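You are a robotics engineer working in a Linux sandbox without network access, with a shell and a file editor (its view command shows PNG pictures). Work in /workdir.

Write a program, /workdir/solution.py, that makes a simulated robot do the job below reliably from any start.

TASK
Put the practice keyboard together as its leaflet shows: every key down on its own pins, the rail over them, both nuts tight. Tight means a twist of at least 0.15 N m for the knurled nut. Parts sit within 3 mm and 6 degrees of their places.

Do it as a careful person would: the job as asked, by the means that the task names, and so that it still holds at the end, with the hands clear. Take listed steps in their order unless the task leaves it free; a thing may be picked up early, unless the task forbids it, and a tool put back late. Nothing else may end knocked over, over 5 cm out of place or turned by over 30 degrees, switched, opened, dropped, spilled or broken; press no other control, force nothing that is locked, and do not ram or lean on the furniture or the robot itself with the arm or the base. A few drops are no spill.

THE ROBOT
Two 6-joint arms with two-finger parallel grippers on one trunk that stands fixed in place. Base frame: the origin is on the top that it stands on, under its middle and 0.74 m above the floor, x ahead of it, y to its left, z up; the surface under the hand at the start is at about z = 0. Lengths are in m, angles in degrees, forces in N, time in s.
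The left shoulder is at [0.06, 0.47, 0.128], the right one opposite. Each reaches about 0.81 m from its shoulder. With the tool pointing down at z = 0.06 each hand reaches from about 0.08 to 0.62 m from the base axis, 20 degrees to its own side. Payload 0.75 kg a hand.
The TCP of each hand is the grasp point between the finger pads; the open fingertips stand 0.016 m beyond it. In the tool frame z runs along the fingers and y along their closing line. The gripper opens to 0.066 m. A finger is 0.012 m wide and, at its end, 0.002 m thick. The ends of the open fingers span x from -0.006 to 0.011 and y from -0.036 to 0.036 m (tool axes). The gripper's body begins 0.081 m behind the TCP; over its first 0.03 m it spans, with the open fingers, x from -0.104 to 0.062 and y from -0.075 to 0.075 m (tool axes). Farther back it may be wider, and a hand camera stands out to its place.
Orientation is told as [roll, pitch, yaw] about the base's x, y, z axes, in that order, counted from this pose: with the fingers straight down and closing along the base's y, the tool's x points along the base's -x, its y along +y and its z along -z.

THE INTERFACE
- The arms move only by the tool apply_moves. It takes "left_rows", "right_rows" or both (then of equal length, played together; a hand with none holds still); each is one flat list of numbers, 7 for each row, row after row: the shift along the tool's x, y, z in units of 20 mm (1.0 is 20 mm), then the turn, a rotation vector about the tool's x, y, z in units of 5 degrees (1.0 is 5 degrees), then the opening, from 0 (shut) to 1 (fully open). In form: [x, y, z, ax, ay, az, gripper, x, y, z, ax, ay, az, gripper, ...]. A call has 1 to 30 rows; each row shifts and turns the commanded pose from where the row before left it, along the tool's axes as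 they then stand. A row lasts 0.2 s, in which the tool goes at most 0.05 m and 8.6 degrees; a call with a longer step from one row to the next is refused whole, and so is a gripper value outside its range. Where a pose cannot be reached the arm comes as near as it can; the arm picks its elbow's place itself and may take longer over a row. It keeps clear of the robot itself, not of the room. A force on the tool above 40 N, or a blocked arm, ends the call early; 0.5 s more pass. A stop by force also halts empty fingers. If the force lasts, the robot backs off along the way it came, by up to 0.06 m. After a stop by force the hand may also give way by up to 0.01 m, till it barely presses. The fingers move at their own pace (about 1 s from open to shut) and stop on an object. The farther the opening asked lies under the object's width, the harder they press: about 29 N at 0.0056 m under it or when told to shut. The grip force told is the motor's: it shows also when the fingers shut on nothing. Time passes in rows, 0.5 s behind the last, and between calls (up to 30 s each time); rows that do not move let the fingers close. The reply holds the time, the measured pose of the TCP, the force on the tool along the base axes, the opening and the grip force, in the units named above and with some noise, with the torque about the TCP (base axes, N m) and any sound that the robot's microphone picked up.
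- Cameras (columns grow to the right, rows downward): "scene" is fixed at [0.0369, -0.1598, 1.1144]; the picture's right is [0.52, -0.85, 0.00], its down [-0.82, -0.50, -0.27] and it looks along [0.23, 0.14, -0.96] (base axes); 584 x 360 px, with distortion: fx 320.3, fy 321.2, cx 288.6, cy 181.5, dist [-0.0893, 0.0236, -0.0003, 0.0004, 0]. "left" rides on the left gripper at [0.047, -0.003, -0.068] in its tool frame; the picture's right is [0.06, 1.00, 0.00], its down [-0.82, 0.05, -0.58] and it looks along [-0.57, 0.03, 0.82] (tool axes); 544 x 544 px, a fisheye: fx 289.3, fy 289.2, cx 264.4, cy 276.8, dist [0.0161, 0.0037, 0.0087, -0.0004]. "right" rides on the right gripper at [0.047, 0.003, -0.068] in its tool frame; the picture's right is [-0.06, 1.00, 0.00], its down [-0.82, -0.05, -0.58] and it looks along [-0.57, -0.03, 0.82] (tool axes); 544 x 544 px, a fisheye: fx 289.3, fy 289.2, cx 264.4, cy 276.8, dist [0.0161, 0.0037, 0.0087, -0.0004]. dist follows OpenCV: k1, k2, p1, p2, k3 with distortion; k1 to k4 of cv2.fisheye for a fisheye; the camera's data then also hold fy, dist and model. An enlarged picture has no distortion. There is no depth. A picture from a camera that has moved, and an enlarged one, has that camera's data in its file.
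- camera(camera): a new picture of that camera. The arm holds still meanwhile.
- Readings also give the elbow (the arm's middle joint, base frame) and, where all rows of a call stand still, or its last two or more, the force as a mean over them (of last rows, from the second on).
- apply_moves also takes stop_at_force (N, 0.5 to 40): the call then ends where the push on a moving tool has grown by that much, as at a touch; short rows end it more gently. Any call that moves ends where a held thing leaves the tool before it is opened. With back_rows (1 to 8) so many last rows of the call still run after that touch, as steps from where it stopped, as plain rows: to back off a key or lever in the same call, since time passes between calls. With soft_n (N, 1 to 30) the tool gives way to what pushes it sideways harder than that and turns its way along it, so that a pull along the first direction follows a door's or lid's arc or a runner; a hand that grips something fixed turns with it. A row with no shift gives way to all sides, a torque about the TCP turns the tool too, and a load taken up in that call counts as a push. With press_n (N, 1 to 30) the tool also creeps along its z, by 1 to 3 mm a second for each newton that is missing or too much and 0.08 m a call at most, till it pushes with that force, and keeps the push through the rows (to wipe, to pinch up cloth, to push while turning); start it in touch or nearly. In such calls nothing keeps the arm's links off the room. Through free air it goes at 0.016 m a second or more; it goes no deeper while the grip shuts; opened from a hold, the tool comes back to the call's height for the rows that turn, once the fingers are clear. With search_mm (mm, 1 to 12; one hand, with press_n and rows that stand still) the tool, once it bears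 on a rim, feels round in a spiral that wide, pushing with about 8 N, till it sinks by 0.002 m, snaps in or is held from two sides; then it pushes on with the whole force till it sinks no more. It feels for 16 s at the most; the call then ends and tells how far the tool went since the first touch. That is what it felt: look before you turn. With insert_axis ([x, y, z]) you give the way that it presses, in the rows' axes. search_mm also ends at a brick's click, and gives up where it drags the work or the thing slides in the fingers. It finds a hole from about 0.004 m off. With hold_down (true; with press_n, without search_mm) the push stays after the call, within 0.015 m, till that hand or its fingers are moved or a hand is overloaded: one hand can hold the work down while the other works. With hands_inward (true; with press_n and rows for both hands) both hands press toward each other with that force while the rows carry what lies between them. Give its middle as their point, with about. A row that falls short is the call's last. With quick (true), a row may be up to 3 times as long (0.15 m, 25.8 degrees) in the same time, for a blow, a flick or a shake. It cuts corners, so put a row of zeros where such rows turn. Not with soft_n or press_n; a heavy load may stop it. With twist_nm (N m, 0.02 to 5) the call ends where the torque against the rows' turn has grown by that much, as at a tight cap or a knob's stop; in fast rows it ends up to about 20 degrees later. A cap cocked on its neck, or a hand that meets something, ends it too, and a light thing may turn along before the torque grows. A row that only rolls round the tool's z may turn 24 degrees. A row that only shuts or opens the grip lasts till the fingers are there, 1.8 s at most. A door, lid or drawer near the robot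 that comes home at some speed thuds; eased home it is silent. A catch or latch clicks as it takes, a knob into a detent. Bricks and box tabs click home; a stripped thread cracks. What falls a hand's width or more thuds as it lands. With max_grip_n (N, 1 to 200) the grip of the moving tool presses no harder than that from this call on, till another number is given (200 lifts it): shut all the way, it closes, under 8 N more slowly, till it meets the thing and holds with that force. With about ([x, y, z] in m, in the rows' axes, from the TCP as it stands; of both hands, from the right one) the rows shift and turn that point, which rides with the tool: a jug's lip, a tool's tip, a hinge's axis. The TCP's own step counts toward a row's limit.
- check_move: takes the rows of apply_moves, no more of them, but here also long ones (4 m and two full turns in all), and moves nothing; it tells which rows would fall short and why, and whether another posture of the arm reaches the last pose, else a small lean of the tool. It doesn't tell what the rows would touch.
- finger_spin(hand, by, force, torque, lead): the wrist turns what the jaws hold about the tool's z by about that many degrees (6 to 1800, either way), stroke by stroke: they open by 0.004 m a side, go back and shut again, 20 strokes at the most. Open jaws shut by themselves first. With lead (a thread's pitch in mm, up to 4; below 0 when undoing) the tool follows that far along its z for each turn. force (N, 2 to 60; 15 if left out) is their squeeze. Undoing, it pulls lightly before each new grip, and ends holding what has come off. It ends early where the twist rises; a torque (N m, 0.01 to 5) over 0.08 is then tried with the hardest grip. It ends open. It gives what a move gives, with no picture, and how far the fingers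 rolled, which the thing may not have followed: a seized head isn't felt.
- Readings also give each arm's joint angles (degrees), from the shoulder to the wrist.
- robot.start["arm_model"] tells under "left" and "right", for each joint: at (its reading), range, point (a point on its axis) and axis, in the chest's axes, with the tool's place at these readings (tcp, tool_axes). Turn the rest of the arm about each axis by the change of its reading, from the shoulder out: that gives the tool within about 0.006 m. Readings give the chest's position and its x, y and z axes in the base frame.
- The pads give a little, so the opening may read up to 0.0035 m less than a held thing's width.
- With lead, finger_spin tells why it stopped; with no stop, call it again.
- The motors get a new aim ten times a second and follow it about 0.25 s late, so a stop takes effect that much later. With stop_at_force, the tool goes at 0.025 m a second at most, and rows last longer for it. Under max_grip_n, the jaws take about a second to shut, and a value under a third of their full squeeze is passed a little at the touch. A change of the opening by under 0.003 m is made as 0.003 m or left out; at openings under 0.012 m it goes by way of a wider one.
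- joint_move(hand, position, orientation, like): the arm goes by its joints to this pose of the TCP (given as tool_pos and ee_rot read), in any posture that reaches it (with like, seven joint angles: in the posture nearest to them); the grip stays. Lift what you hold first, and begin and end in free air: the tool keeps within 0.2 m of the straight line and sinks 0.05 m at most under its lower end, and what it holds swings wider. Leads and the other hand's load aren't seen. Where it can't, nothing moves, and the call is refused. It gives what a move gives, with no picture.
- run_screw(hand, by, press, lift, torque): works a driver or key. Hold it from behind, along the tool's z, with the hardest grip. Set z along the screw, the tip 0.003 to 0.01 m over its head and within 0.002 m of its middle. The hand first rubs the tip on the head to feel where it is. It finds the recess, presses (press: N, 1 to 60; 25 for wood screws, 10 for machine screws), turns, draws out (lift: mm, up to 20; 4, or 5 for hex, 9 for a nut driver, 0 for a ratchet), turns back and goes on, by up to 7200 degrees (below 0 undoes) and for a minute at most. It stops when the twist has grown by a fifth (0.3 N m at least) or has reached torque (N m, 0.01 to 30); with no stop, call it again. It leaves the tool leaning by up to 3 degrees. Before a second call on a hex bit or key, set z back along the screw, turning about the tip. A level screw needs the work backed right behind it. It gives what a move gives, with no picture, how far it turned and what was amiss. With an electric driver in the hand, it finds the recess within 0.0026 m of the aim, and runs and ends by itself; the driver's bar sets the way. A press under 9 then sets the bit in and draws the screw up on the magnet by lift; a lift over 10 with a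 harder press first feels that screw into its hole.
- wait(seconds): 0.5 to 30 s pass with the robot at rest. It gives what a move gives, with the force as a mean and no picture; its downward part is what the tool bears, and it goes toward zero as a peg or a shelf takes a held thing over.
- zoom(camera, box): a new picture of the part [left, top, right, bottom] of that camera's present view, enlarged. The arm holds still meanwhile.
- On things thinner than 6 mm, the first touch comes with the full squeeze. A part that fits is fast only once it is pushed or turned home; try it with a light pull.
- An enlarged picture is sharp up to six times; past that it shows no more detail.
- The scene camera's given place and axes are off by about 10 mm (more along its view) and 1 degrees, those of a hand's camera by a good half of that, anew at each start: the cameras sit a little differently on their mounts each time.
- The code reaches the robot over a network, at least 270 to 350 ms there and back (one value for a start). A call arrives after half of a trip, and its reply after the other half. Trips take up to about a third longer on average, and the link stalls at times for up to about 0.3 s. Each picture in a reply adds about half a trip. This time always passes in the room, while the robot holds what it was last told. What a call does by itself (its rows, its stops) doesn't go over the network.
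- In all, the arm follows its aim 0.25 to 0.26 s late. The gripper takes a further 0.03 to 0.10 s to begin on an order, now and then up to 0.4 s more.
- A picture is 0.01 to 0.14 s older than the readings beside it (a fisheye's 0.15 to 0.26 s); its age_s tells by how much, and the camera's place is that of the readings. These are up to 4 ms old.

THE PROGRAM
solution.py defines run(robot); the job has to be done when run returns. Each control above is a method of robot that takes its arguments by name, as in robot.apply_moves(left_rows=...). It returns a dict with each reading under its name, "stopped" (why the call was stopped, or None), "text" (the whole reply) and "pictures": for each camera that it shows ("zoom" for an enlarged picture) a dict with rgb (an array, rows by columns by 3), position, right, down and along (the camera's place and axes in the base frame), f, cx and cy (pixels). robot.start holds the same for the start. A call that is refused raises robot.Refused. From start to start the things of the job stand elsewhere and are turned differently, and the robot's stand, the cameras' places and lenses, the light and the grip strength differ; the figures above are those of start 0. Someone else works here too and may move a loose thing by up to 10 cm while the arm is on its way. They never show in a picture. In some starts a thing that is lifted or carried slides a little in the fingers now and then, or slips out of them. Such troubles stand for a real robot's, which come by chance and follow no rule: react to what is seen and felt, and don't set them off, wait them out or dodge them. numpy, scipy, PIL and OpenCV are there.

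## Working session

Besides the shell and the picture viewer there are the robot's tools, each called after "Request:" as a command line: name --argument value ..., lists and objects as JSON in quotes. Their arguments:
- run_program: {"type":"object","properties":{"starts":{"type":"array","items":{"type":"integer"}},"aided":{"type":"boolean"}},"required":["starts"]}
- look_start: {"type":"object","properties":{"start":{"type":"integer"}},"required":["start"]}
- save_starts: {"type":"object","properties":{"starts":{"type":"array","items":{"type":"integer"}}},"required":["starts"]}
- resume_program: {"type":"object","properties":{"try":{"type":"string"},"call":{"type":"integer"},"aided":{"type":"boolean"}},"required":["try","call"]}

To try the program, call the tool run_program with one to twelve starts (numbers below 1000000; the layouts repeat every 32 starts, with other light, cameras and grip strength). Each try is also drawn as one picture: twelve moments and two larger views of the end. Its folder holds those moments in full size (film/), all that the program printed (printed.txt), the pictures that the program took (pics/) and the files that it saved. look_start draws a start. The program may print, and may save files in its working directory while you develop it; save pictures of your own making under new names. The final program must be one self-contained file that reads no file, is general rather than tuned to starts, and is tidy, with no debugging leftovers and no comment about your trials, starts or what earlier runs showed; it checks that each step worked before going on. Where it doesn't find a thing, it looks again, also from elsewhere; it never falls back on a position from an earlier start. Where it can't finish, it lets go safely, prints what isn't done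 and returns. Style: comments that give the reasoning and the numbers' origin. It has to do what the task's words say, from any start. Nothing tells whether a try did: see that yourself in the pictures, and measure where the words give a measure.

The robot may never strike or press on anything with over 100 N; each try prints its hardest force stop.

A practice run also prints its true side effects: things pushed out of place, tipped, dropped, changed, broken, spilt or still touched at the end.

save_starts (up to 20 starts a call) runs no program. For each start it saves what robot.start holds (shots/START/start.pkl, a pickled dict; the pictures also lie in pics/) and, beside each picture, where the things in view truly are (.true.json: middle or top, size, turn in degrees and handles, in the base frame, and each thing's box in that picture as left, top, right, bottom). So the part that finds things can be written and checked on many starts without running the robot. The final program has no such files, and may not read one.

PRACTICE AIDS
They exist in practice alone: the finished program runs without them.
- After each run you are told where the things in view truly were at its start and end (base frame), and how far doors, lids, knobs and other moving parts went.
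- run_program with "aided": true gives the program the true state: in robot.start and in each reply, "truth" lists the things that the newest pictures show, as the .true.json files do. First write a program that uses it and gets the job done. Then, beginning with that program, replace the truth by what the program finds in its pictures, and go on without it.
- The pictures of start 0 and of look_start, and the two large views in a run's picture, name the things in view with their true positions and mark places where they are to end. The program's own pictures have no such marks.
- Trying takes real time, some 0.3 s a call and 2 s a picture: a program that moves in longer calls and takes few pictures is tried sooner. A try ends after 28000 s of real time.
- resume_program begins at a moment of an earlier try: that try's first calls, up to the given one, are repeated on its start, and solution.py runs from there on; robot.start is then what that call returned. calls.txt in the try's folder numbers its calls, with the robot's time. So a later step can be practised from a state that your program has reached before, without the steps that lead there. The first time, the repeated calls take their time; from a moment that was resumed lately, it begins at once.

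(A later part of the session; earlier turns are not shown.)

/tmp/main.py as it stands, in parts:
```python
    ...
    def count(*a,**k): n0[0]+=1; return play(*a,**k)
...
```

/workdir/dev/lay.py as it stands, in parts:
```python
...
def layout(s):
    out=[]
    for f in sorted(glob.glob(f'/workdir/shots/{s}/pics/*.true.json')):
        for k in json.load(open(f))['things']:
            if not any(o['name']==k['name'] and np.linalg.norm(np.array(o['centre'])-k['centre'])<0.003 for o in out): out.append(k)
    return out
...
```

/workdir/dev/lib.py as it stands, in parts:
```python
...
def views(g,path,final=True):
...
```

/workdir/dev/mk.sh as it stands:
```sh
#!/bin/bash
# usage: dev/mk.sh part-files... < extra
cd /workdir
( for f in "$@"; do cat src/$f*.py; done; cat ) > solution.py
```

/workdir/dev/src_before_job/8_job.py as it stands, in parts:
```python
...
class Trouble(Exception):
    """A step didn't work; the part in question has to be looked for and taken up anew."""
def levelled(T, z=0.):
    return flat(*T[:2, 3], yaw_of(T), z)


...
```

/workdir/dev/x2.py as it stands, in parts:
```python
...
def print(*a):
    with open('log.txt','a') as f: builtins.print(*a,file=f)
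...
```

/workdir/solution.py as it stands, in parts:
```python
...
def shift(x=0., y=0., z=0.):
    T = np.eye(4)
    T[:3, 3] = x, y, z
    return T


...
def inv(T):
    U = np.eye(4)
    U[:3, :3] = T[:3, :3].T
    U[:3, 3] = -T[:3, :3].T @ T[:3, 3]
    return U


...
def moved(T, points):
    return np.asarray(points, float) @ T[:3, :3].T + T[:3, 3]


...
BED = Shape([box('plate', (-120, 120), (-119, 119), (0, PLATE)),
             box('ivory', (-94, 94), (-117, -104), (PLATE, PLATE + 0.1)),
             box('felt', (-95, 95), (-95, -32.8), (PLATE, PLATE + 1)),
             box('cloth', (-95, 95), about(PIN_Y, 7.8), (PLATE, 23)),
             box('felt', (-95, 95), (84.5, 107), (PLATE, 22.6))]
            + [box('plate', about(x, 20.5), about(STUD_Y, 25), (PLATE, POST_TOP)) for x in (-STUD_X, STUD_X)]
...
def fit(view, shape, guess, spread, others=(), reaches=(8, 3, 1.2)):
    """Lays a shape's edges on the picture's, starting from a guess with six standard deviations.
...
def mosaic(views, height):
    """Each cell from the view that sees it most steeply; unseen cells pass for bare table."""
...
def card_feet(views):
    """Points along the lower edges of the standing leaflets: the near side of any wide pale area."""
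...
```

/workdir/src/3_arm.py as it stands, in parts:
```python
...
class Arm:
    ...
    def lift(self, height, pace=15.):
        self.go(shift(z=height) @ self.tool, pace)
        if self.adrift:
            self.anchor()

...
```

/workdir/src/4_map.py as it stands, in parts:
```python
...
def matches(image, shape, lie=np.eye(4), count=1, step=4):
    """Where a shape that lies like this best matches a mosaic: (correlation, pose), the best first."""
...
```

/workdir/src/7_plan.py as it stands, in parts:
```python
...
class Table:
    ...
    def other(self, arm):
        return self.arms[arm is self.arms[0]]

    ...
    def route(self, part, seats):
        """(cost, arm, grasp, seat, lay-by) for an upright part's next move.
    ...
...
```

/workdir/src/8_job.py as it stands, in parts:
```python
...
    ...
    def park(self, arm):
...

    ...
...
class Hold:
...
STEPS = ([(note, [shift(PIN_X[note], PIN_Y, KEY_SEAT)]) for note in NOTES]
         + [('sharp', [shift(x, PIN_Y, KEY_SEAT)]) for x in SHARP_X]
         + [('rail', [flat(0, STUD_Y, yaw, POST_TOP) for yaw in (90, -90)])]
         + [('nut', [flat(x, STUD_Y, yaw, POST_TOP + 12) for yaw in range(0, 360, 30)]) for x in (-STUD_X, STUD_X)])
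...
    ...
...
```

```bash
                            and reachable(self.other(giver), pose @ second.pose):
                        return pose, second
        return None

    def stroke(self, arm, stud, pose):
        """The longest clockwise run of tool poses about a stud that starts from this pose at some yaw."""
        best, run = [], []
        for yaw in range(720, 0, -7):
            T = turn('z', yaw) @ pose
            U = shift(*stud) @ T
            free = (reachable(arm, U) and reachable(arm, shift(z=25) @ U) and abs(arm.joints_for(U)[5]) < 160
                    and clearance(moved(U, hand_points(WIDE)), self.feet) > 10)
            run = run + [T] if free else []
            best = max(best, run, key=len)
        return best
E
cat > src/8_job.py <<'E'


# ---------------------------------------------------------------- looking

# The survey's lanes, as distances from the middle. The second set lies between the first.
LANES = (560, 330, 100), (660, 445, 215, 0)


class Lookout(Table):
    """Moves the hands about and keeps what is known of the table up to date."""

    def travel(self, arm, T, load=np.zeros((0, 3))):
        """Up, across and down to T. Where the straight way passes a leaflet or the mast, it bends round them."""
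        def inward(U):
            return shift(np.clip(U[0, 3], 240, 300) - U[0, 3]) @ U

        def room(path):
            return min(clearance(moved(arm.true_tool(q, arm.errors), outline), self.feet) for q in path)

        if arm.adrift:
            arm.lift(max(10, CARRY - arm.tool[2, 3]))
        outline = np.r_[hand_points(arm.opening), load]
        start, end = raised(arm.tool), raised(T)
        ways = []
        for stops in ([], [inward(end)], [inward(start)], [inward(start), inward(end)]):
            path = [arm.q]
            for U in [start, *stops, end]:
                if reachable(arm, U):
                    path += arm.line(path[-1], U)
            ways.append((min(room(path), 30) - 2 * len(stops), path[1:]))
        arm.go(T, 20, max(ways, key=lambda way: way[0])[1])

    def park(self, arm):
        """Ahead of its own shoulder a hand is out of the other's way."""
        T = tool_pose((280, 470 * SIGN[arm.side], 200))
        if np.linalg.norm(T[:3, 3] - arm.tool[:3, 3]) > 30:
            self.travel(arm, T)

    def survey(self, lanes):
        """Pictures of the whole table. The scene camera is too coarse for the parts, and the arms are in its way."""
        views = []
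        for arm in self.arms:
            self.park(self.other(arm))
            arm.opening = WIDE
            for i, y in enumerate(lanes):
                for x, pitch in ((280, 10), (390, -15))[::(-1)**i]:
                    self.travel(arm, tool_pose((x, SIGN[arm.side] * y, 230), 0, pitch))
                    views.append(arm.look())
        return views

    def prepare(self):
        """Finds the bed, calibrates both arms on it, and finds the parts."""
        for lanes in LANES:
            views = self.survey(lanes)
            self.feet = card_feet(views)
            found = matches(mosaic(views, 15), BED)
            if found and found[0][0] > 0.5:
                break
        else:
            raise Trouble('the key bed is not to be seen')
        self.bed, close_ups, sightings = found[0][1], [], []
        for arm in self.arms[::-1]:
            self.park(self.other(arm))
            for T in bed_viewpoints(arm, self.bed, self.feet, 9):
                self.travel(arm, T)
                close_ups.append(view := arm.look())
                # Until a few sightings have told an arm's errors, the bed may show centimetres from where it should.
                rough = sum(seen[0].arm is arm for seen in sightings) < 3 and matches(mosaic([view], 15), BED)
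                guess = rough[0][1] if rough and rough[0][0] > 0.6 else self.bed
                T, quality, information = fit([view], BED, guess, (20, 20, 20, 5, 5, 5), (), (20, 10, 5, 2.5, 1.2))
                if quality > 0.35:
                    sightings.append((view, inv(view.pose) @ T, information))
                    self.bed = calibrate(sightings, self.bed)
        # With the errors known, each picture is fitted again from a close guess.
        for _ in range(2):
            fits = [(view, *fit([view.renewed()], BED, self.bed, (4, 4, 4, 1, 1, 1), (), (4, 2, 1.2))) for view in close_ups]
            sightings = [(view, inv(view.pose) @ T, H) for view, T, quality, H in fits if quality > 0.35]
            if any(sum(seen[0].arm is arm for seen in sightings) < 4 for arm in self.arms):
                raise Trouble('too few good pictures of the bed to calibrate the arms')
            self.bed = calibrate(sightings, self.bed)
        print('cal', len(sightings), np.std([gap(self.bed, v.renewed().pose @ seen) for v, seen, H in sightings], 0), self.bed[:2, 3], yaw_of(self.bed))  # DBG
        views = [view.renewed() for view in views]
        self.feet = card_feet(views)
        self.search(views, 0.3, tipped=False)

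    def search(self, views, least, tipped=True):
        """Looks for all parts whose place isn't known. Of their edges, at least this share has to show."""
        image = mosaic(views, 14)
        for family in (NOTES, ['sharp'], ['rail'], ['nut']):
            missing = [part for part in self.parts if part.kind in family and part.pose is None]
            if not missing:
                continue
            scene, found = self.scene(), []
            erase(image, scene)
            shape = missing[0].shape if len({part.kind for part in missing}) == 1 else ANY_WHITE
            rolls = {'nut': [0], 'rail': [0, 90]}.get(family[0], [0, 90, 180, 270]) if tipped else [0]
            spread = (6, 8, 6, 3, 3, 3) if tipped else (6, 8, 1.5, 0.5, 0.5, 3)
            for roll in rolls:
                for match, T in matches(image, shape, shape.lie(roll), len(missing) + 4, 360 if family == ['nut'] else 4):
                    near = best_views(views, shape, T, 2)
                    T = fit(near, shape, T, spread, scene, (10, 5, 2.5, 1.2))[0]
                    for kind in {part.kind for part in missing}:
                        U, quality, _ = fit(near[:2 if tipped else 1], SHAPES[kind], T, (3, 3, 1.5, 0.5, 0.5, 1.5), scene, (6, 2.5, 1.2))
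                        # Another kit with look-alikes lies at the table's end, so what is nearer the bed is likelier.
                        score = quality + match - np.linalg.norm((U - self.bed)[:2, 3]) / 1000
                        if kind in NOTES:
                            score += dot_likeness(near[0], kind, U) if roll == 0 else 0.8
                        if quality > (0.7 if kind == 'nut' else least):
                            found.append((score, kind, U, quality))
            for score, kind, T, quality in sorted(found, key=lambda candidate: -candidate[0]):
                part = next((part for part in missing if part.kind == kind and part.pose is None), None)
                if part and self.room(moved(T, part.shape.bounds.mean(0))) > 3:
                    part.pose = T
                    part.pose = part.at_rest() if tipped else levelled(T)
                    print('  found', kind, '%.2f %.2f' % (score, quality), T[:3, 3], round(yaw_of(T)), roll_of(T), err(part))  # DBG

    def review(self, place, attempt):
        """Looks at a place from three sides. Parts that aren't where they were are searched for."""
        arm = min(self.arms, key=lambda arm: np.linalg.norm(place - SHOULDER[arm.side]))
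        self.park(self.other(arm))
        arm.opening = WIDE
        poses = viewpoints(arm, place * [1, 1, 0], self.feet, (-220, -180, 200), (120, 180, 300), attempt)
        views = []
        for _ in range(3 if poses else 0):
            self.travel(arm, max(poses, key=lambda T: min((np.linalg.norm((T - view.tool)[:3, 3]) for view in views),
                                                          default=-np.linalg.norm(T[:2, 3] - place[:2]))))
            views.append(arm.look())
        if not views:
            return
        for part in self.loose():
            if part.shape.distance(moved(inv(part.pose), place)) < 150:
                T, quality, _ = fit(best_views(views, part.shape, part.pose, 2), part.shape, part.pose,
                                    (3, 3, 2, 1, 1, 1.5), self.scene(part), (6, 2.5, 1.2))
                print('  review', part.kind, '%.2f' % quality, gap(part.pose, T))  # DBG
                part.pose = T if quality > 0.4 else None
        if np.linalg.norm((self.bed[:3, 3] - place)[:2]) < 200:
            self.sight_bed(best_views(views, BED, self.bed, 1)[0])
        self.search(views, 0.45)

    def sight(self, view, part, across, along):
        """Corrects the pose of a lying part from a picture, given how far it may be off."""
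        T, quality, _ = fit([view], part.shape, part.at_rest(), (across, along, 1, 0.4, 0.4, across / 2),
                            self.scene(part), np.geomspace(1.5 * across, 1.2, 4))
        print('  sight', view.n, '%.2f' % quality, gap(part.pose, T))  # DBG
        view.log['fits'].append((part.kind, T))  # DBG
        if quality < 0.4 or part.kind in NOTES and roll_of(T) == 0 and across > 5 and dot_likeness(view, part.kind, T) < 0.5:
            raise Trouble('it is not where it was')
        part.pose = T

    def sight_bed(self, view, guess=None):
        """The pose of the bed, with all that is in place on it, as this picture shows it.

        Close to the hand that is truer than any pose kept from elsewhere, as the arm's errors are in both alike.
        """
        shape = Shape(BED.parts + [piece for part in self.parts if part.seat is not None
                                   for piece in part.shape.parts_at(part.seat)], step=4)
        others = [(part.shape, part.pose) for part in self.loose()]

        def attempt(guess, spread, reaches=(4, 2, 1.2)):
            return fit([view], shape, guess, [spread, spread, *min(spread, 2.5) * np.array([0.6, 0.12, 0.12]), spread / 4],
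                       others, reaches)[:2]

        fits = [attempt(self.bed, 2.5) if guess is None else attempt(guess, 0.8)]
        # The bed is loose. Where it fits poorly, it may have slid, or have been moved.
        if fits[0][1] < 0.45:
            fits.append(attempt(self.bed, 12, (16, 8, 4, 2, 1.2)))
        if max(quality for _, quality in fits) < 0.3:
            fits += [attempt(T, 12, (16, 8, 4, 2, 1.2)) for _, T in matches(mosaic([view], 25), shape)]
        T, quality = max(fits, key=lambda found: found[1] + 0.05 * (found is fits[0]))
        print('  bed', view.n, ['%.2f' % q for _, q in fits], gap(self.bed, T))  # DBG
        view.log['fits'].append(('bed', T))  # DBG
        if quality < 0.22:
            raise Trouble('the bed is not to be made out')
        self.bed = levelled(T)
        for part in self.parts:
            if part.seat is not None:
                part.pose = self.bed @ part.seat
        return T


# ---------------------------------------------------------------- handling

class Hold:
    """A hand and the part that it deals with. pose is the part's in the tool's frame, while the fingers have it."""

    def __init__(self, table, arm, part, grasp):
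        self.table, self.arm, self.part, self.grasp = table, arm, part, grasp
        self.pose = None

    def close(self):
        """Grips the part where the hand stands, and checks the width between the pads."""
        arm, part, grasp = self.arm, self.part, self.grasp
        x, y, z = (inv(arm.tool) @ part.pose @ grasp.pose)[:3, 3]
        print('  down %.1f %.1f %.1f' % (x, y, z))  # DBG
        if max(abs(x), abs(y), abs(z)) > 4.5:
            raise Trouble('the hand did not get to it')
        arm.grip(0)
        print('  width %.1f' % arm.width, grasp.width)  # DBG
        # The pads give, so the opening reads up to 2 mm less than the width.
        if not -2.5 < arm.width - grasp.width < 1.8:
            raise Trouble(f'the fingers closed to {arm.width:.0f} mm')
        self.pose = shift(x, 0, z) @ inv(grasp.lifted.pose)

    def pick(self):
        table, arm, part, grasp = self.table, self.arm, self.part, self.grasp
        table.park(table.other(arm))
        arm.opening = WIDE
        hover = shift(z=75) @ part.pose @ grasp.pose
        # Only its ends tell where the rail is along its length, and only from here do both of them show.
        both_ends = part.kind == 'rail' and reachable(arm, raised(hover @ shift(40)))
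        table.travel(arm, raised(hover @ shift(40)) if both_ends else hover)
        table.sight(arm.look(), part, 8, 8)
        arm.opening = grasp.width + 2 * GAP
        arm.go(shift(z=24) @ part.pose @ grasp.pose, 20)
        table.sight(arm.look(), part, 3, 0.5 if both_ends else 3)
        arm.settle(shift(z=20) @ part.pose @ grasp.pose, 1.5 if part.kind == 'nut' else 3)
        arm.go(part.pose @ grasp.pose, 7)
        self.close()
        arm.lift(45)
        self.look()

    def look(self):
        """Finds the part's pose in the hand, where it may have slid along the pads or pivoted between them."""
        part, view = self.part, self.arm.look()
        if self.arm.width < 5:
            raise Trouble('it slipped out')
        spread = {'nut': (1.5, 1.5, 1.5, 1, 1, 0.1), 'rail': (1, 0.3, 0.7, 3, 0.5, 0.5)}.get(part.kind, (1, 3, 2, 3, 0.5, 0.5))
        fits = []
        for pivots in ((0,), (-10, 10), (-20, 20, -32, 32)):
            fits += [fit([view], part.shape, view.tool @ shift(z=TIP / 2) @ turn('y', pivot) @ shift(z=-TIP / 2) @ self.pose,
                         spread, self.table.scene(part), (6, 2.5, 1.2)) for pivot in pivots]
            T, quality, _ = max(fits, key=lambda found: found[1] + 0.04 * (found is fits[0]))
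            if quality > (0.85 if len(fits) == 1 else 0.5):
                break
        print('  held', view.n, '%.2f' % quality, len(fits), gap(view.tool @ self.pose, T))  # DBG
        view.log['fits'].append((part.kind, T))  # DBG
        part.pose = T if quality > 0.25 else view.tool @ self.pose
        self.pose = inv(view.tool) @ part.pose
        return view

    def carry(self, pose):
        self.table.travel(self.arm, pose @ inv(self.pose), moved(self.pose, self.part.shape.points[::10]))

    def release(self, room):
        self.part.pose, self.pose = self.arm.tool @ self.pose, None
        self.arm.grip(self.grasp.width + 2 * room)
        self.arm.lift(50)

    def lay_down(self, pose=None):
        """Lays the part down, at the best free place unless one is given."""
        table, arm, part, grasp = self.table, self.arm, self.part, self.grasp.lifted
        if pose is None:
            lie = part.shape.lie(grasp.lie)
            places = ranked((cost + np.linalg.norm((T - table.bed)[:2, 3]) / 100 + table.effort(arm, part, T @ lie, grasp), T @ lie)
                            for cost, T in table.free_places(part))
            if not places:
                raise Trouble('there is no room to lay it down')
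            pose = places[0][1]
        self.carry(shift(z=25) @ pose)
        self.look()
        arm.go(pose @ inv(self.pose), 7)
        self.release(5)
        part.pose = part.at_rest()

    def hand_over(self, pose, second):
        """Has the other hand take the part in the air with a second grasp, and go on with it."""
        table, part, giver, taker = self.table, self.part, self.arm, self.table.other(self.arm)
        self.carry(pose)
        self.look()
        taker.opening = second.width + 4 * GAP
        table.travel(taker, part.pose @ second.pose @ shift(z=-70))
        for back, spread in ((30, 6), (0, 2)):
            view = taker.look()
            T, quality, _ = fit([view], part.shape, part.pose, (spread, spread, 2, 1, 1, 1),
                                table.scene(part) + [(fingers(giver.width), giver.tool)], (8, 3, 1.2))
            print('  taker', view.n, '%.2f' % quality, gap(part.pose, T))  # DBG
            view.log['fits'].append((part.kind, T))  # DBG
            if quality < 0.3:
                raise Trouble('the other hand does not see it')
            part.pose = T
            taker.go(T @ second.pose @ shift(z=-back), 10)
        taken = Hold(table, taker, part, second)
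        try:
            taken.close()
        except Trouble:
            taker.grip(second.width + 4 * GAP)
            taker.go(taker.tool @ shift(z=-70))
            raise
        self.arm, self.grasp, self.pose = taker, second, taken.pose
        giver.grip(giver.width + 4 * GAP)
        giver.go(giver.tool @ shift(z=-70), 15)
        table.park(giver)
        self.look()

    def fit_on(self, seat):
        """Lowers the part over its pins or studs, steering by pictures that show both it and the bed."""
        table, arm, part = self.table, self.arm, self.part
        key = part.kind in KEYS
        entry = (PIN_TOP if key else STUD_TOP) - seat[2, 3]
        # A sharp's front pin is kept out of the way, by tipping its front up, until the balance pin is in.
        aim = seat @ turn('x', 2) if part.kind == 'sharp' else seat @ turn('z', 0.25) if key else seat
        # The F and the high C are let slide down the last stretch, as the fingers don't fit beside them.
        lowest = {'green': 9, 'pink': 9, 'rail': 0, 'nut': 4}.get(part.kind, 1)

        def above(height, x=0., y=0.):
            return bed @ shift(x, y, height) @ aim @ inv(self.pose)

        def place():
            return (inv(bed) @ arm.tool @ self.pose)[:3, 3] - aim[:3, 3]

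        bed = table.bed
        # From a little in front, the part hides less of the bed.
        overview = bed @ shift(0, -25, 0) @ inv(bed) @ raised(above(0))
        self.carry((overview if reachable(arm, overview) else raised(above(0))) @ self.pose)
        bed = table.sight_bed(self.look())
        for attempt in range(4):
            if not reachable(arm, above(0)):
                raise Trouble('its place is out of reach with this grasp')
            arm.go(above(entry + 7), 15, arm.line(arm.q, raised(above(0))) * (attempt == 0))
            bed = table.sight_bed(self.look(), bed)
            arm.settle(above(entry + 6))
            print('  settled', place(), tr(arm, part))  # DBG
            if key:
                arm.go(above(max(lowest, entry - 12)), 4, free=False)
            else:
                self.rub(above, place, entry, 17 if part.kind == 'rail' else 4)
            bed = table.sight_bed(self.look(), bed)
            off = gap(bed @ aim, part.pose)
            print('  off', off, arm.reply[arm.side + '_force'], tr(arm, part))  # DBG
            if off[2] < entry - {'rail': 15, 'nut': 4}.get(part.kind, 7) and abs(off[3]) < (8 if part.kind == 'nut' else 2.5):
                break
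            print('  RETRY')  # DBG
            arm.lift(entry + 10 - place()[2], 5)
        else:
            raise Trouble('it does not go on')
        arm.go(above(lowest, *(0, 0) if key else place()[:2]), 4, free=False)
        if part.kind == 'nut':
            # A first turn makes the thread take before the fingers let go.
            stud = moved(bed, seat[:3, 3])
            turns = table.stroke(arm, stud, inv(shift(*stud)) @ above(lowest))
            now = np.argmin([abs(gap(shift(*stud) @ T, arm.tool)[5]) for T in turns] or [0])
            arm.follow([arm.q] + [arm.joints_for(shift(*stud) @ T) for T in turns[now + 1:]], free=False)
        self.release(3 if key else 6)

    def rub(self, above, place, entry, deep):
        """Presses the part lightly on the studs and moves it in widening circles until it has sunk so deep."""
        centre, level, circles = np.zeros(2), entry, 0
        self.arm.go(above(entry - 6), 3, free=False)
        while circles < 7 and place()[2] > entry - deep:
            if place()[2] < level - 2.5:
                centre, level, circles = place()[:2], place()[2], 0
                self.arm.go(above(max(level - 7, 0), *centre), 3, free=False)
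            else:
                # Holes are 0.8 mm wider than the studs all round, so that much between circles can't miss them.
                angles = 2 * np.pi * (circles + np.arange(1, 13) / 12)
                points = centre + (1.2 + 0.8 * angles / (2 * np.pi))[:, None] * np.c_[np.cos(angles), np.sin(angles)]
                height = max(min(place()[2], entry) - 4, 0)
                self.arm.follow([self.arm.joints_for(above(height, *point)) for point in points], free=False)
                circles += 1
            print('   rub', circles, place(), self.arm.reply[self.arm.side + '_force'])  # DBG


# ---------------------------------------------------------------- the job

# The leaflet's order, each step with the poses in the bed's frame that will do.
STEPS = ([(note, [shift(PIN_X[note], PIN_Y, KEY_SEAT)]) for note in NOTES]
         + [('sharp', [shift(x, PIN_Y, KEY_SEAT)]) for x in SHARP_X]
         + [('rail', [flat(0, STUD_Y, yaw, POST_TOP) for yaw in (90, -90)])]
         + [('nut', [flat(x, STUD_Y, yaw, POST_TOP + 12) for yaw in range(0, 360, 30)]) for x in (-STUD_X, STUD_X)])
TIGHT = 0.23        # N m as read: the 0.15 asked for, 0.05 for the wrist's friction, and a reserve


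class Job(Lookout):

    def __init__(self, robot):
        super().__init__([Arm(robot, side) for side in SIGN], [kind for kind, _ in STEPS])
        self.hold = None        # the move under way
        self.troubles = 0

    def install(self, kind, seats):
        """Gets a part of this kind to one of the seats, and a nut tight."""
        limit = self.troubles + 7
        for _ in range(16):
            try:
                if self.hold:
                    self.recover()
                if self.advance(kind, seats):
                    return
            except (Trouble, self.arms[0].robot.Refused) as trouble:
                print(f'{kind}: {trouble}')
                self.troubles += 1
                if self.troubles == limit:
                    break
        raise Trouble('too many tries')

    def advance(self, kind, seats):
        """Makes the next move toward a step. True if the step is done."""
        def candidates():
            return [part for part in self.loose() if part.kind == kind]

        if not candidates():
            self.search(self.survey(LANES[(self.troubles + 1) % 2]), 0.3)
        if not candidates():
            raise Trouble('it is not to be found')
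        for part in candidates():
            seat = min(seats, key=lambda seat: abs(gap(self.bed @ seat, part.pose)[5]))
            if self.sits(part, self.bed @ seat):
                part.seat, part.pose = seat, self.bed @ seat
                if kind == 'nut':
                    self.tighten(part)
                return True
        routes = ranked((*self.route(part, seats), part) for part in candidates() if roll_of(part.pose) == 0)
        if not routes:
            self.set_free(candidates()[0])
            return False
        _, arm, grasp, seat, lay_by, part = routes[0]
        print(part.kind, arm.side, gs(grasp), 'goal' if lay_by is None else (lay_by[:2, 3], round(yaw_of(lay_by))), 't', arm.reply['t'])  # DBG
        self.hold = Hold(self, arm, part, grasp)
        self.hold.pick()
        if seat is None:
            self.hold.lay_down(lay_by)
        else:
            if kind == 'nut':
                # A nut fits any way round, so the hand comes as it should stand for its first turn.
                turns = self.stroke(arm, moved(self.bed, seat[:3, 3]), grasp.pose)
                seat = shift(*seat[:3, 3]) @ levelled(inv(levelled(shift(*-self.bed[:3, 3]) @ self.bed)) @ turns[0] @ inv(grasp.pose)) if turns else seat
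            self.hold.fit_on(seat)
            self.check(arm, part, seat)
        self.hold = None
        return False

    def sits(self, part, pose):
        """Within the task's 3 mm; a nut that has just been started stands up to 8 higher."""
        off = gap(pose, part.pose)
        if part.kind == 'nut':
            return np.hypot(*off[:2]) < 3 and abs(off[2] - 3) < 7
        return abs(off[:3]).max() < 3 and abs(off[3:]).max() < 2.5

    def check(self, arm, part, seat):
        """Sees where a part that was let go has come to rest on the bed."""
        view = arm.look()
        part.pose = self.bed @ seat @ shift(z=5 * (part.kind == 'nut'))
        bed = self.sight_bed(view)
        guess = bed @ inv(self.bed) @ part.pose
        T, quality, _ = fit([view], part.shape, guess, (1.5, 1, 2, 2, 1, 1), self.scene(part), (4, 2, 1.2))
        view.log['fits'].append((part.kind, T))  # DBG
        print('  SEATED', view.n, '%.2f' % quality, gap(bed @ seat, T), tr(arm, part))  # DBG
        part.pose = self.bed @ inv(bed) @ T
        if quality < 0.35 or not self.sits(part, self.bed @ seat):
            raise Trouble('it does not seem to sit right')

    def set_free(self, part):
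        """Sets a tipped part upright, or makes room round one that no grasp gets to."""
        takes = self.takes(part)
        if not takes:
            near = sorted((other for other in self.loose() if other is not part),
                          key=lambda other: other.shape.distance(moved(inv(other.pose) @ part.pose, part.shape.points)).min())
            part, takes = next(((other, takes) for other in near[:2] if (takes := self.takes(other))), (part, []))
        if not takes:
            part.pose = None
            raise Trouble('no hand gets to it')
        meetings = ((arm, grasp, self.meeting(arm, part, grasp)) for _, arm, grasp in takes if grasp.lie)
        arm, grasp, meeting = next((found for found in meetings if found[2]), (*takes[0][1:], None))
        print('FREE', part.kind, arm.side, grasp.lie, grasp.y, grasp.lean, meeting is not None)  # DBG
        self.hold = Hold(self, arm, part, grasp)
        self.hold.pick()
        if meeting:
            self.hold.hand_over(*meeting)
        self.hold.lay_down()
        self.hold = None

    def let_go(self):
        """Lays down what the hand still has, and takes the hand out of the way. Returns where the part should be."""
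        arm, part = self.hold.arm, self.hold.part
        arm.play([arm.command])
        if self.hold.pose is not None and arm.width > 5:
            self.park(self.other(arm))
            self.hold.lay_down()
        else:
            if self.hold.pose is not None:
                part.pose, self.hold.pose = arm.tool @ self.hold.pose, None
            arm.grip(min(WIDE, max(arm.opening, arm.width + 8)))
            arm.lift(max(10, CARRY - arm.tool[2, 3]))

    def recover(self):
        part = self.hold.part
        self.let_go()
        place = self.hold.arm.tool[:3, 3] if part.pose is None else moved(part.pose, part.shape.bounds.mean(0))
        self.hold = None
        self.review(place, self.troubles)

    def tighten(self, part):
        """Screws a nut down, stroke by stroke, until it stands a twist of more than is asked for."""
        def over(T, height=0):
            return shift(*moved(self.bed, part.seat[:3, 3] + (0, 0, height))) @ T

        # The fingertips stay 6 mm above the rail, where they have the nut both at its highest and at its lowest.
        leaning = [(pitch, tool_pose((0, 0, 6), 0, pitch) @ shift(z=-TIP)) for pitch in (0, -10, 10, -20, 20, -30, 30)]
        _, arm, turns = max(((len(turns) - abs(pitch), arm, turns) for arm in self.arms for pitch, pose in leaning
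                             if len(turns := self.stroke(arm, over(np.eye(4))[:3, 3], pose)) > 3),
                            key=lambda way: way[0], default=(0, None, None))
        if arm is None:
            raise Trouble('no hand can turn it')
        print('tighten', arm.side, len(turns), turns[0][2, 2], 't', arm.reply['t'])  # DBG
        self.park(self.other(arm))
        arm.opening = opening = 23.5 + 2 * GAP
        self.travel(arm, over(turns[0], 25))
        resists, misses = False, 0
        # The thread has six turns; twice that, and some more grips for the tightening, must do.
        for _ in range(4400 // (7 * len(turns)) + 8):
            self.sight_bed(arm.look())
            arm.go(over(turns[0]), 8)
            arm.settle(over(turns[0]), 1.5)
            arm.grip(0)
            print('   grip %.1f' % arm.width, gap(over(turns[0]), arm.tool)[:3], tr(arm, part))  # DBG
            twist = 0
            try:
                if arm.width < 20:
                    misses += 1
                elif resists:
                    twist = self.twist(arm)
                    resists = twist > 0.12
                else:
                    arm.follow([arm.joints_for(over(T)) for T in turns], free=False, twist_nm=0.12)
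            except Trouble:
                resists = True
            print('   stroke', arm.reply['t'], 'q6 %.0f' % arm.q[5], arm.reply['stopped'], arm.reply[arm.side + '_ft_torque'], gap(over(np.eye(4)), shift(*moved(arm.tool, [0, 0, TIP])))[:3], tr(arm, part))  # DBG
            arm.grip(opening)
            if twist > TIGHT:
                return arm.lift(50)
            if misses == 3:
                break
            height = 25 if resists else 2
            arm.lift(height)
            now = np.argmin([np.linalg.norm(gap(over(T), arm.tool)[3:]) for T in turns])
            arm.follow([arm.joints_for(over(T, height)) for T in turns[now::-3] + turns[:1]])
        self.hold = Hold(self, arm, part, None)
        part.seat = None
        raise Trouble('it does not come tight')

    def twist(self, arm):
        """Rolls the wrist on in small steps. Returns the twist that the nut stood at two of them, in N m."""
        readings, start = [0.], arm.tool[:3, 3]
        for _ in range(12):
            arm.play([arm.command + [0, 0, 0, 0, 0, 2]])
            readings.append(-np.dot(arm.reply[arm.side + '_ft_torque'], arm.tool[:3, 2]))
            # Past 0.3 N m the pads begin to roll off the nut.
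            if sorted(readings)[-2] > 0.3 or np.linalg.norm(arm.tool[:3, 3] - start) > 3:
                break
        print('   twist', np.array(readings))  # DBG
        return sorted(readings)[-2]


def run(robot):
    job, done = Job(robot), 0
    try:
        job.prepare()
        for kind, seats in STEPS:
            job.install(kind, seats)
            done += 1
        print('The keyboard is together and both nuts are tight.')
    except (Trouble, robot.Refused) as trouble:
        print(f'Stopped: {trouble}. Not done:', ', '.join(kind for kind, _ in STEPS[done:]))
    for _ in range(3):
        try:
            if job.hold:
                job.let_go()
                job.hold = None
            for arm in job.arms:
                job.park(arm)
            return
        except (Trouble, robot.Refused) as trouble:
            print(f'While taking the hands away: {trouble}')
E
python3 - <<'E'
def sub(f,a,b,n=1):
    s=open(f).read(); assert s.count(a)>=1,(f,a); open(f,'w').write(s.replace(a,b) if n==0 else s.replace(a,b,n))
sub('/workdir/src/2_vision.py',"'purple', 'pink']\n","'purple', 'pink']\nKEYS = NOTES + ['sharp']\n")
sub('/workdir/src/2_vision.py',"""    def __init__(self, picture, pose, tool, opening):""","""    def __init__(self, picture, arm, q):""")
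sub('/workdir/src/2_vision.py',"""        self.pose, self.tool, self.fingers = pose, tool, fingers(opening)
""","""        self.arm, self.q, self.fingers = arm, q, fingers(arm.width)
        self.renewed()

    def renewed(self):
        \"\"\"The view with its place reckoned from the arm's errors as they are known now.\"\"\"
        self.pose, self.tool = self.arm.true_camera(self.q, self.arm.errors), self.arm.true_tool(self.q, self.arm.errors)
        return self
""")
sub('/workdir/src/3_arm.py',"""        q = inverse(self.side, given @ inv(MOUNT[self.side]))
        view = View(picture, self.true_camera(q, self.errors), self.true_tool(q, self.errors), self.width)
        view.arm, view.q = self, q
        return view
""","""        return View(picture, self, inverse(self.side, given @ inv(MOUNT[self.side])))
""")
sub('/workdir/dev/lib.py',"""v=g['View'](l['pic'],a.true_camera(l['q'],e),a.true_tool(l['q'],e),l['width']); v.arm=a; v.q=l['q'];""","""a.width=l['width']; v=g['View'](l['pic'],a,l['q']); v.pose,v.tool=a.true_camera(l['q'],e),a.true_tool(l['q'],e);""")
E
cat > dev/x2.py <<'E'


import pickle,builtins,traceback,time
np.set_printoptions(precision=2,suppress=True,linewidth=200)
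LOG=[]; TRUTH=[]; TAG=['']
def _look(self):
    r=self.robot.camera(camera=self.side); self.width=1000*r[self.side+'_opening']; p=r['pictures'][self.side]; v=self.view(p)
    LOG.append(dict(tag=TAG[0],side=self.side,q=v.q,pic={k:x for k,x in p.items() if k!='rgb'},width=self.width,errors=self.errors.copy(),fits=[],truth=r.get('truth'),t=r['t']))
    v.n=len(LOG)-1; v.log=LOG[-1]; TRUTH.append(r.get('truth') or []); return v
Arm.look=_look
def print(*a):
    with open('log.txt','a') as f: builtins.print(*a,file=f)
    if isinstance(a[0],str) and (': ' in a[0] or a[0].startswith('The key')): builtins.print(a[0][:110],*a[1:],'@',len(LOG))
def gs(g):
    R=Rotation.from_matrix((turn('y',g.lie)@g.pose@turn('y',180))[:3,:3]).as_euler('ZYX',degrees=True); return '%d/%d/%d/%d'%(g.y,*R.round())
def named(truth,part): return [k for k in truth or [] if k['name'].split()[0]==part.kind or part.kind in('rail','nut') and part.kind in k['name']]
def tr(arm,part):
    K=named(arm.reply.get('truth'),part) or named(TRUTH[-1] if TRUTH else [],part)
    if not K: return ''
    k=min(K,key=lambda k:np.linalg.norm(1000*np.array(k['centre'])-arm.tool[:3,3])); return (k['centre'],k['tilt'],k['yaw'])
def err(part):
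    c=moved(part.pose,part.shape.bounds.mean(0)); K=[k for t in TRUTH[-20:] for k in named(t,part)] or [k for t in TRUTH for k in named(t,part)]
    return 'err %.0f'%min((np.linalg.norm(1000*np.array(k['centre'])-c) for k in K),default=-1)
_install=Job.install
def install(self,kind,seats):
    TAG[0]=kind; self.save(); return _install(self,kind,seats)
Job.install=install
def save(self):
    STATES.append(dict(n=len(LOG),t=max(a.reply['t'] for a in self.arms),bed=self.bed,feet=self.feet,parts=[(p.kind,p.pose,p.seat) for p in self.parts],arms=[(a.errors,a.lag.copy(),a.picture_shift) for a in self.arms]))
Job.save=save; STATES=[]
_recover=Job.recover
def recover(self): self.save(); return _recover(self)
Job.recover=recover
_run=run
def run(robot):
    try: _run(robot)
    except Exception: builtins.print(traceback.format_exc()[-900:])
    finally: pickle.dump(LOG,open('log.pkl','wb')); pickle.dump(STATES,open('states.pkl','wb')); builtins.print('cpu %.0f'%time.process_time())
E
cat > dev/q1.py <<'E'
import sys; sys.path.insert(0,'dev')
from lib import *
from lay import layout
load(1,2,3,4,5,6,7,8)
def gs(g):
    R=Rotation.from_matrix((g.pose@turn('y',180))[:3,:3]).as_euler('ZYX',degrees=True); return '%d/%d/%d/%d'%(g.y,*R.round())
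for s in map(int,sys.argv[1:]):
    L=[true_pose(globals(),k) for k in layout(s)]; L=[l for l in L if l[0]]
    t=Table([Arm(Fake(s),x) for x in SIGN],[n for n,T in L if n!='bed']); t.bed=dict(L)['bed']
    for p,(n,T) in zip(t.parts,[l for l in L if l[0]!='bed']): p.pose=T
    t.feet=np.array([(max(490,t.bed[0,3]+150),y) for y in np.arange(-190,200,6)+t.bed[1,3]])
    out=[]; t0=time.time(); nl=0
    for kind,seats in STEPS:
        o=kind[:3]+':'
        for i in range(5):
            C=[p for p in t.loose() if p.kind==kind]
            if not C: o=''; break
            R=ranked((*t.route(p,seats),p) for p in C)
            if not R: o+='FAIL'; break
            c,arm,g,seat,lay,p=R[0]; o+=arm.side[0].upper()+(gs(g) if g.cost>1.4 else '')
            if seat is not None: p.seat=seat; p.pose=t.bed@seat; break
            p.pose=lay; o+='>'; nl+=1
        else: o+='LOOP'
        if kind=='nut':
            st=moved(t.bed,seats[0][:3,3]); o+=str(max((len(r)-abs(pi),7*len(r),pi,a.side[0]) for a in t.arms for pi in (0,-10,10,-20,20,-30,30) if len(r:=t.stroke(a,st,tool_pose((0,0,6),0,pi)@shift(z=-TIP)))>3)[1:])
        if len(o)>5: out.append(o)
    print(s,'%.0fs'%(time.time()-t0),nl,' '.join(out),flush=True)
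E
(python3 dev/q1.py $(seq 0 2 31) > /tmp/a.txt 2>&1 &  python3 dev/q1.py $(seq 1 2 31) > /tmp/b.txt 2>&1; wait); cat /tmp/a.txt /tmp/b.txt
```

```text
0 10s 2 red:R>L pin:L>R nut:R(315, 0, 'l') (315, 0, 'r')
2 12s 3 ora:L>R sha:L>R rai:L60/90/20/24>R nut:R(315, 0, 'r') (322, 0, 'r')
4 9s 2 red:R>L pin:L>R nut:FAIL(315, 0, 'l') nut:FAIL(322, 0, 'r')
6 20s 6 ora:L>R yel:L>R pin:L>R sha:L>R sha:L>R rai:L>R nut:R(315, 0, 'r') (315, 0, 'r')
8 9s 2 red:R>L pin:L>R nut:R(315, 0, 'l') (322, 0, 'r')
10 8s 1 nut:R0/60/30/0>R(315, 0, 'r') (322, 0, 'r')
12 19s 6 yel:L>R tea:L>R pin:L>R sha:L>R sha:L>R rai:L>R nut:R(315, 0, 'r') (322, 0, 'r')
14 9s 2 red:R>L pin:L>R nut:R(315, 0, 'l') (322, 0, 'r')
16 13s 3 ora:L>R sha:L>R rai:L>R nut:R(322, 0, 'r') (322, 0, 'r')
18 13s 4 yel:L>R pin:L>R sha:L45/90/20/0>R rai:L>R nut:R(322, 0, 'r') (322, 0, 'r')
20 8s 2 red:R>L pin:L>R nut:R(315, 0, 'l') (322, 0, 'r')
22 10s 3 tea:L>R pin:L>R sha:L>R nut:R(322, 0, 'l') (315, 0, 'r')
24 17s 5 ora:L>R yel:L>R sha:L>R sha:L>R rai:L>R nut:R(322, 0, 'r') (322, 0, 'r')
26 12s 3 tea:L>R sha:L>R sha:L>R nut:R(322, 0, 'l') (315, 0, 'r')
28 7s 0 nut:R(322, 0, 'l') (77, -10, 'r')
30 13s 3 ora:L>R sha:L>R rai:L0/90/-30/-12>R nut:R(322, 0, 'r') (315, 0, 'r')
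1 8s 0 nut:R(322, 0, 'r') (315, -10, 'r')
3 8s 1 pin:L>R nut:R(315, 0, 'l') (322, 0, 'r')
5 7s 0 nut:R(322, 0, 'r') (315, 0, 'r')
7 16s 5 tea:L>R pin:L>R sha:L>R sha:L>R rai:L>R nut:R(322, 0, 'r') (259, -10, 'r')
9 9s 2 pin:L>R sha:L>R nut:R(322, 0, 'l') (322, 0, 'r')
11 14s 4 ora:L>R yel:L>R sha:L>R rai:L30/90/30/0>R nut:R(322, 0, 'r') (322, 0, 'r')
13 8s 1 pin:L>R nut:R(315, 0, 'l') (322, 0, 'r')
15 17s 4 ora:L>R yel:L>R sha:L>R sha:L>R nut:R(315, 0, 'r') (322, 0, 'r')
17 12s 3 red:R>L pin:L>R sha:L-20/90/-20/12>R nut:R(315, 0, 'l') (315, 0, 'r')
19 15s 4 yel:L>R pin:L>R sha:L>R sha:L>R nut:R(315, 0, 'r') (322, 0, 'r')
21 10s 3 tea:L>R pin:L>R sha:L>R nut:R(322, 0, 'l') (315, 0, 'r')
23 15s 5 yel:L>R pin:L>R sha:L>R sha:R-20/-90/0/24>R rai:L>R nut:R(322, 0, 'r') (322, 0, 'r')
25 10s 2 pin:L>R sha:R15/90/20/0>R nut:R(322, 0, 'l') (322, 0, 'r')
27 13s 3 ora:L>R sha:L>R rai:L>R nut:R(322, 0, 'r') (315, 0, 'r')
29 10s 1 ora:L>R yel:FAIL nut:R(322, 0, 'r') (322, 0, 'l')
31 14s 4 tea:L>R pin:L>R sha:L>R sha:L>R nut:R(315, 0, 'r') (322, 0, 'r')
```

```bash
cd /workdir; python3 - <<'E'
def sub(f,a,b,n=1):
    s=open(f).read(); assert s.count(a)>=1,(f,a); open(f,'w').write(s.replace(a,b) if n==0 else s.replace(a,b,n))
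f='src/8_job.py'
sub(f,'''                turns = self.stroke(arm, moved(self.bed, seat[:3, 3]), grasp.pose)
                seat = shift(*seat[:3, 3]) @ levelled(inv(levelled(shift(*-self.bed[:3, 3]) @ self.bed)) @ turns[0] @ inv(grasp.pose)) if turns else seat
''','''                stud = moved(self.bed, seat[:3, 3])
                for T in self.stroke(arm, stud, grasp.pose)[:1]:
                    seat = inv(self.bed) @ shift(*stud) @ T @ inv(grasp.pose)
''')
sub(f,'''                part.seat, part.pose = seat, self.bed @ seat
                if kind == 'nut':
                    self.tighten(part)
                return True
''','''                if kind == 'nut':
                    self.tighten(part, seat)
                part.seat, part.pose = seat, self.bed @ seat
                return True
''')
sub(f,"def tighten(self, part):","def tighten(self, part, seat):")
sub(f,"moved(self.bed, part.seat[:3, 3] + (0, 0, height))","moved(self.bed, seat[:3, 3] + (0, 0, height))")
sub(f,"(len(turns) - abs(pitch), arm, turns)","(len(turns) / (10 + abs(pitch)), arm, turns)")
sub(f,'''        self.park(self.other(arm))
        arm.opening = opening =''','''        self.hold = Hold(self, arm, part, None)
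        self.park(self.other(arm))
        arm.opening = opening =''')
sub(f,'''                return arm.lift(50)
''','''                self.hold = None
                return arm.lift(50)
''')
sub(f,'''        self.hold = Hold(self, arm, part, None)
        part.seat = None
        raise Trouble('it does not come tight')''','''        raise Trouble('it does not come tight')''')
sub(f,'''            raise Trouble(f'the fingers closed''','''            part.pose = None
            raise Trouble(f'the fingers closed''')
sub(f,'''"""Lays down what the hand still has, and takes the hand out of the way. Returns where the part should be."""''','''"""Lays down what the hand still has, and takes the hand out of the way."""''')
E
cat dev/x2.py | dev/mk.sh 1 2 3 4 5 6 7 8; python3 -c "import pyflakes" 2>&1; python3 - <<'E'
import sys; sys.path.insert(0,'/workdir/dev')
from lib import *
from lay import layout
exec(open('/workdir/solution.py').read().split("import pickle,builtins")[0])
def err(p): return ''
import os; os.chdir('/workdir')
for r in ('015_start4','015_start2'):
    A,V=views(globals(),'runs/'+r); t0=time.time()
    j=Lookout(list(A.values()),[k for k,_ in STEPS]); j.feet=card_feet(V[:12]); j.bed=fit([V[15]],BED,matches(mosaic(V[:12],15),BED)[0][1],(9,9,3,1,1,3),(),(10,5,2.5,1.2))[0]; j.bed=levelled(j.bed)
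    print(j.feet[::10].tolist()); j.search(V[:12],0.3,False); print(time.time()-t0)
    print([round(j.route(p,STEPS[-1][1])[0],1) for p in j.parts if p.kind=='nut'])
print([(k['name'],k['centre'],k['yaw']) for k in layout(29) if 'yellow' in k['name'] or 'bed' in k['name']])
E
```

```text
Traceback (most recent call last):
  File "<string>", line 1, in <module>
    import pyflakes
ModuleNotFoundError: No module named 'pyflakes'
[[516.0, -234.0], [514.0, -174.0], [514.0, -114.0], [514.0, -54.0], [514.0, 6.0], [514.0, 66.0], [514.0, 126.0], [514.0, 186.0], [514.0, 666.0], [514.0, 726.0]]
  found blue 2.61 0.95 [ 277.89 -196.79   -2.41] -85 0 
  found teal 2.52 0.85 [237.09 158.08  -1.81] -88 0 
  found yellow 2.37 0.90 [315.17 287.09  -1.19] -89 0 
  found purple 2.36 0.97 [ 307.74 -389.79   -2.51] -97 0 
  found green 2.32 0.96 [ 334.28 -436.23   -2.27] -85 0 
  found red 2.26 0.78 [ 324.48 -273.72   -1.67] -90 0 
  found orange 2.03 0.71 [335.71 423.45  -0.98] 93 0 
  found pink 1.98 0.68 [299.48 239.88   0.57] -87 0 
  found sharp 1.42 0.86 [ 369.27 -325.06   -2.11] -95 0 
  found sharp 1.29 0.74 [ 308.52 -240.12   -2.62] -88 0 
  found sharp 1.21 0.78 [298.01 345.23  -2.18] -94 0 
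  found sharp 1.08 0.54 [340.25 197.    -1.63] -90 0 
  found sharp 0.98 0.66 [ 338.43 -488.32   -2.54] -93 0 
  found rail 1.35 0.97 [557.47 309.99  -1.7 ] -44 0 
  found nut 1.61 1.00 [ 477.17 -198.71   -1.68] 0 0 
  found nut 1.43 0.95 [ 541.51 -344.62   -0.26] 0 0 
34.028095722198486
[1.0, 0.0]
[[552.0, -454.0], [466.0, -394.0], [470.0, -334.0], [472.0, -274.0], [476.0, -214.0], [478.0, -154.0], [480.0, -94.0], [484.0, -34.0], [516.0, 452.0], [516.0, 512.0], [516.0, 572.0], [518.0, 632.0], [518.0, 692.0], [518.0, 752.0]]
  found blue 2.59 0.97 [ 284.38 -374.21   -2.11] -90 0 
  found yellow 2.54 1.00 [257.83  85.25  -2.18] -86 0 
  found teal 2.44 0.74 [320.35 -46.72  -1.87] -93 0 
  found orange 2.39 0.99 [428.56 242.21  -1.9 ] -112 0 
  found pink 2.35 0.99 [306.83  34.36  -2.47] -91 0 
  found purple 2.27 0.94 [ 258.51 -592.49   -2.22] -85 0 
  found green 2.21 0.91 [ 344.31 -639.95   -2.46] -91 0 
  found red 2.17 0.72 [ 315.97 -481.92   -2.06] -86 0 
  found sharp 1.42 0.83 [ 298.05 -416.89   -1.89] -85 0 
  found sharp 1.20 0.70 [317.51  -6.47  -2.31] -93 0 
  found sharp 1.18 0.68 [ 299.35 -531.36   -1.5 ] -94 0 
  found sharp 1.14 0.72 [440.38 116.45  -2.02] -99 0 
  found sharp 0.90 0.81 [ 363.12 -698.85   -2.37] -84 0 
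  found rail 1.20 0.64 [570.04  36.7   -0.73] 100 0 
  found nut 1.43 0.98 [ 598.14 -544.24   -0.56] 0 0 
  found nut 1.42 0.94 [ 466.47 -554.76    0.22] 0 0 
28.79577875137329
[np.float64(0.5), 0.0]
[('key bed', [0.247, -0.041, 0.038], 89.0), ('yellow dot key', [0.468, -0.015, 0.009], 1.0)]
```

```bash
cd /workdir; cat > dev/names.py <<'E'
import dis,builtins,types,sys
src=open('/workdir/solution.py').read(); code=compile(src,'s','exec'); g={}; exec(code,g); used=set(); attrs=set()
def walk(c):
    for i in dis.get_instructions(c):
        if i.opname in('LOAD_GLOBAL','LOAD_NAME'):
            used.add(i.argval)
            if i.argval not in g and not hasattr(builtins,i.argval) and i.opname=='LOAD_GLOBAL': print('undefined',i.argval,c.co_name)
        if i.opname in('LOAD_ATTR','LOAD_METHOD'): attrs.add(i.argval)
    for k in c.co_consts:
        if isinstance(k,types.CodeType): walk(k)
walk(code); print('unused',[k for k in g if k not in used and not k.startswith('__')],[m for c in g.values() if isinstance(c,type) and c.__module__=='builtins' for m in vars(c) if not m.startswith('__') and m not in attrs])
E
python3 dev/names.py; python3 -V
```

```text
unused [] []
Python 3.13.15
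```

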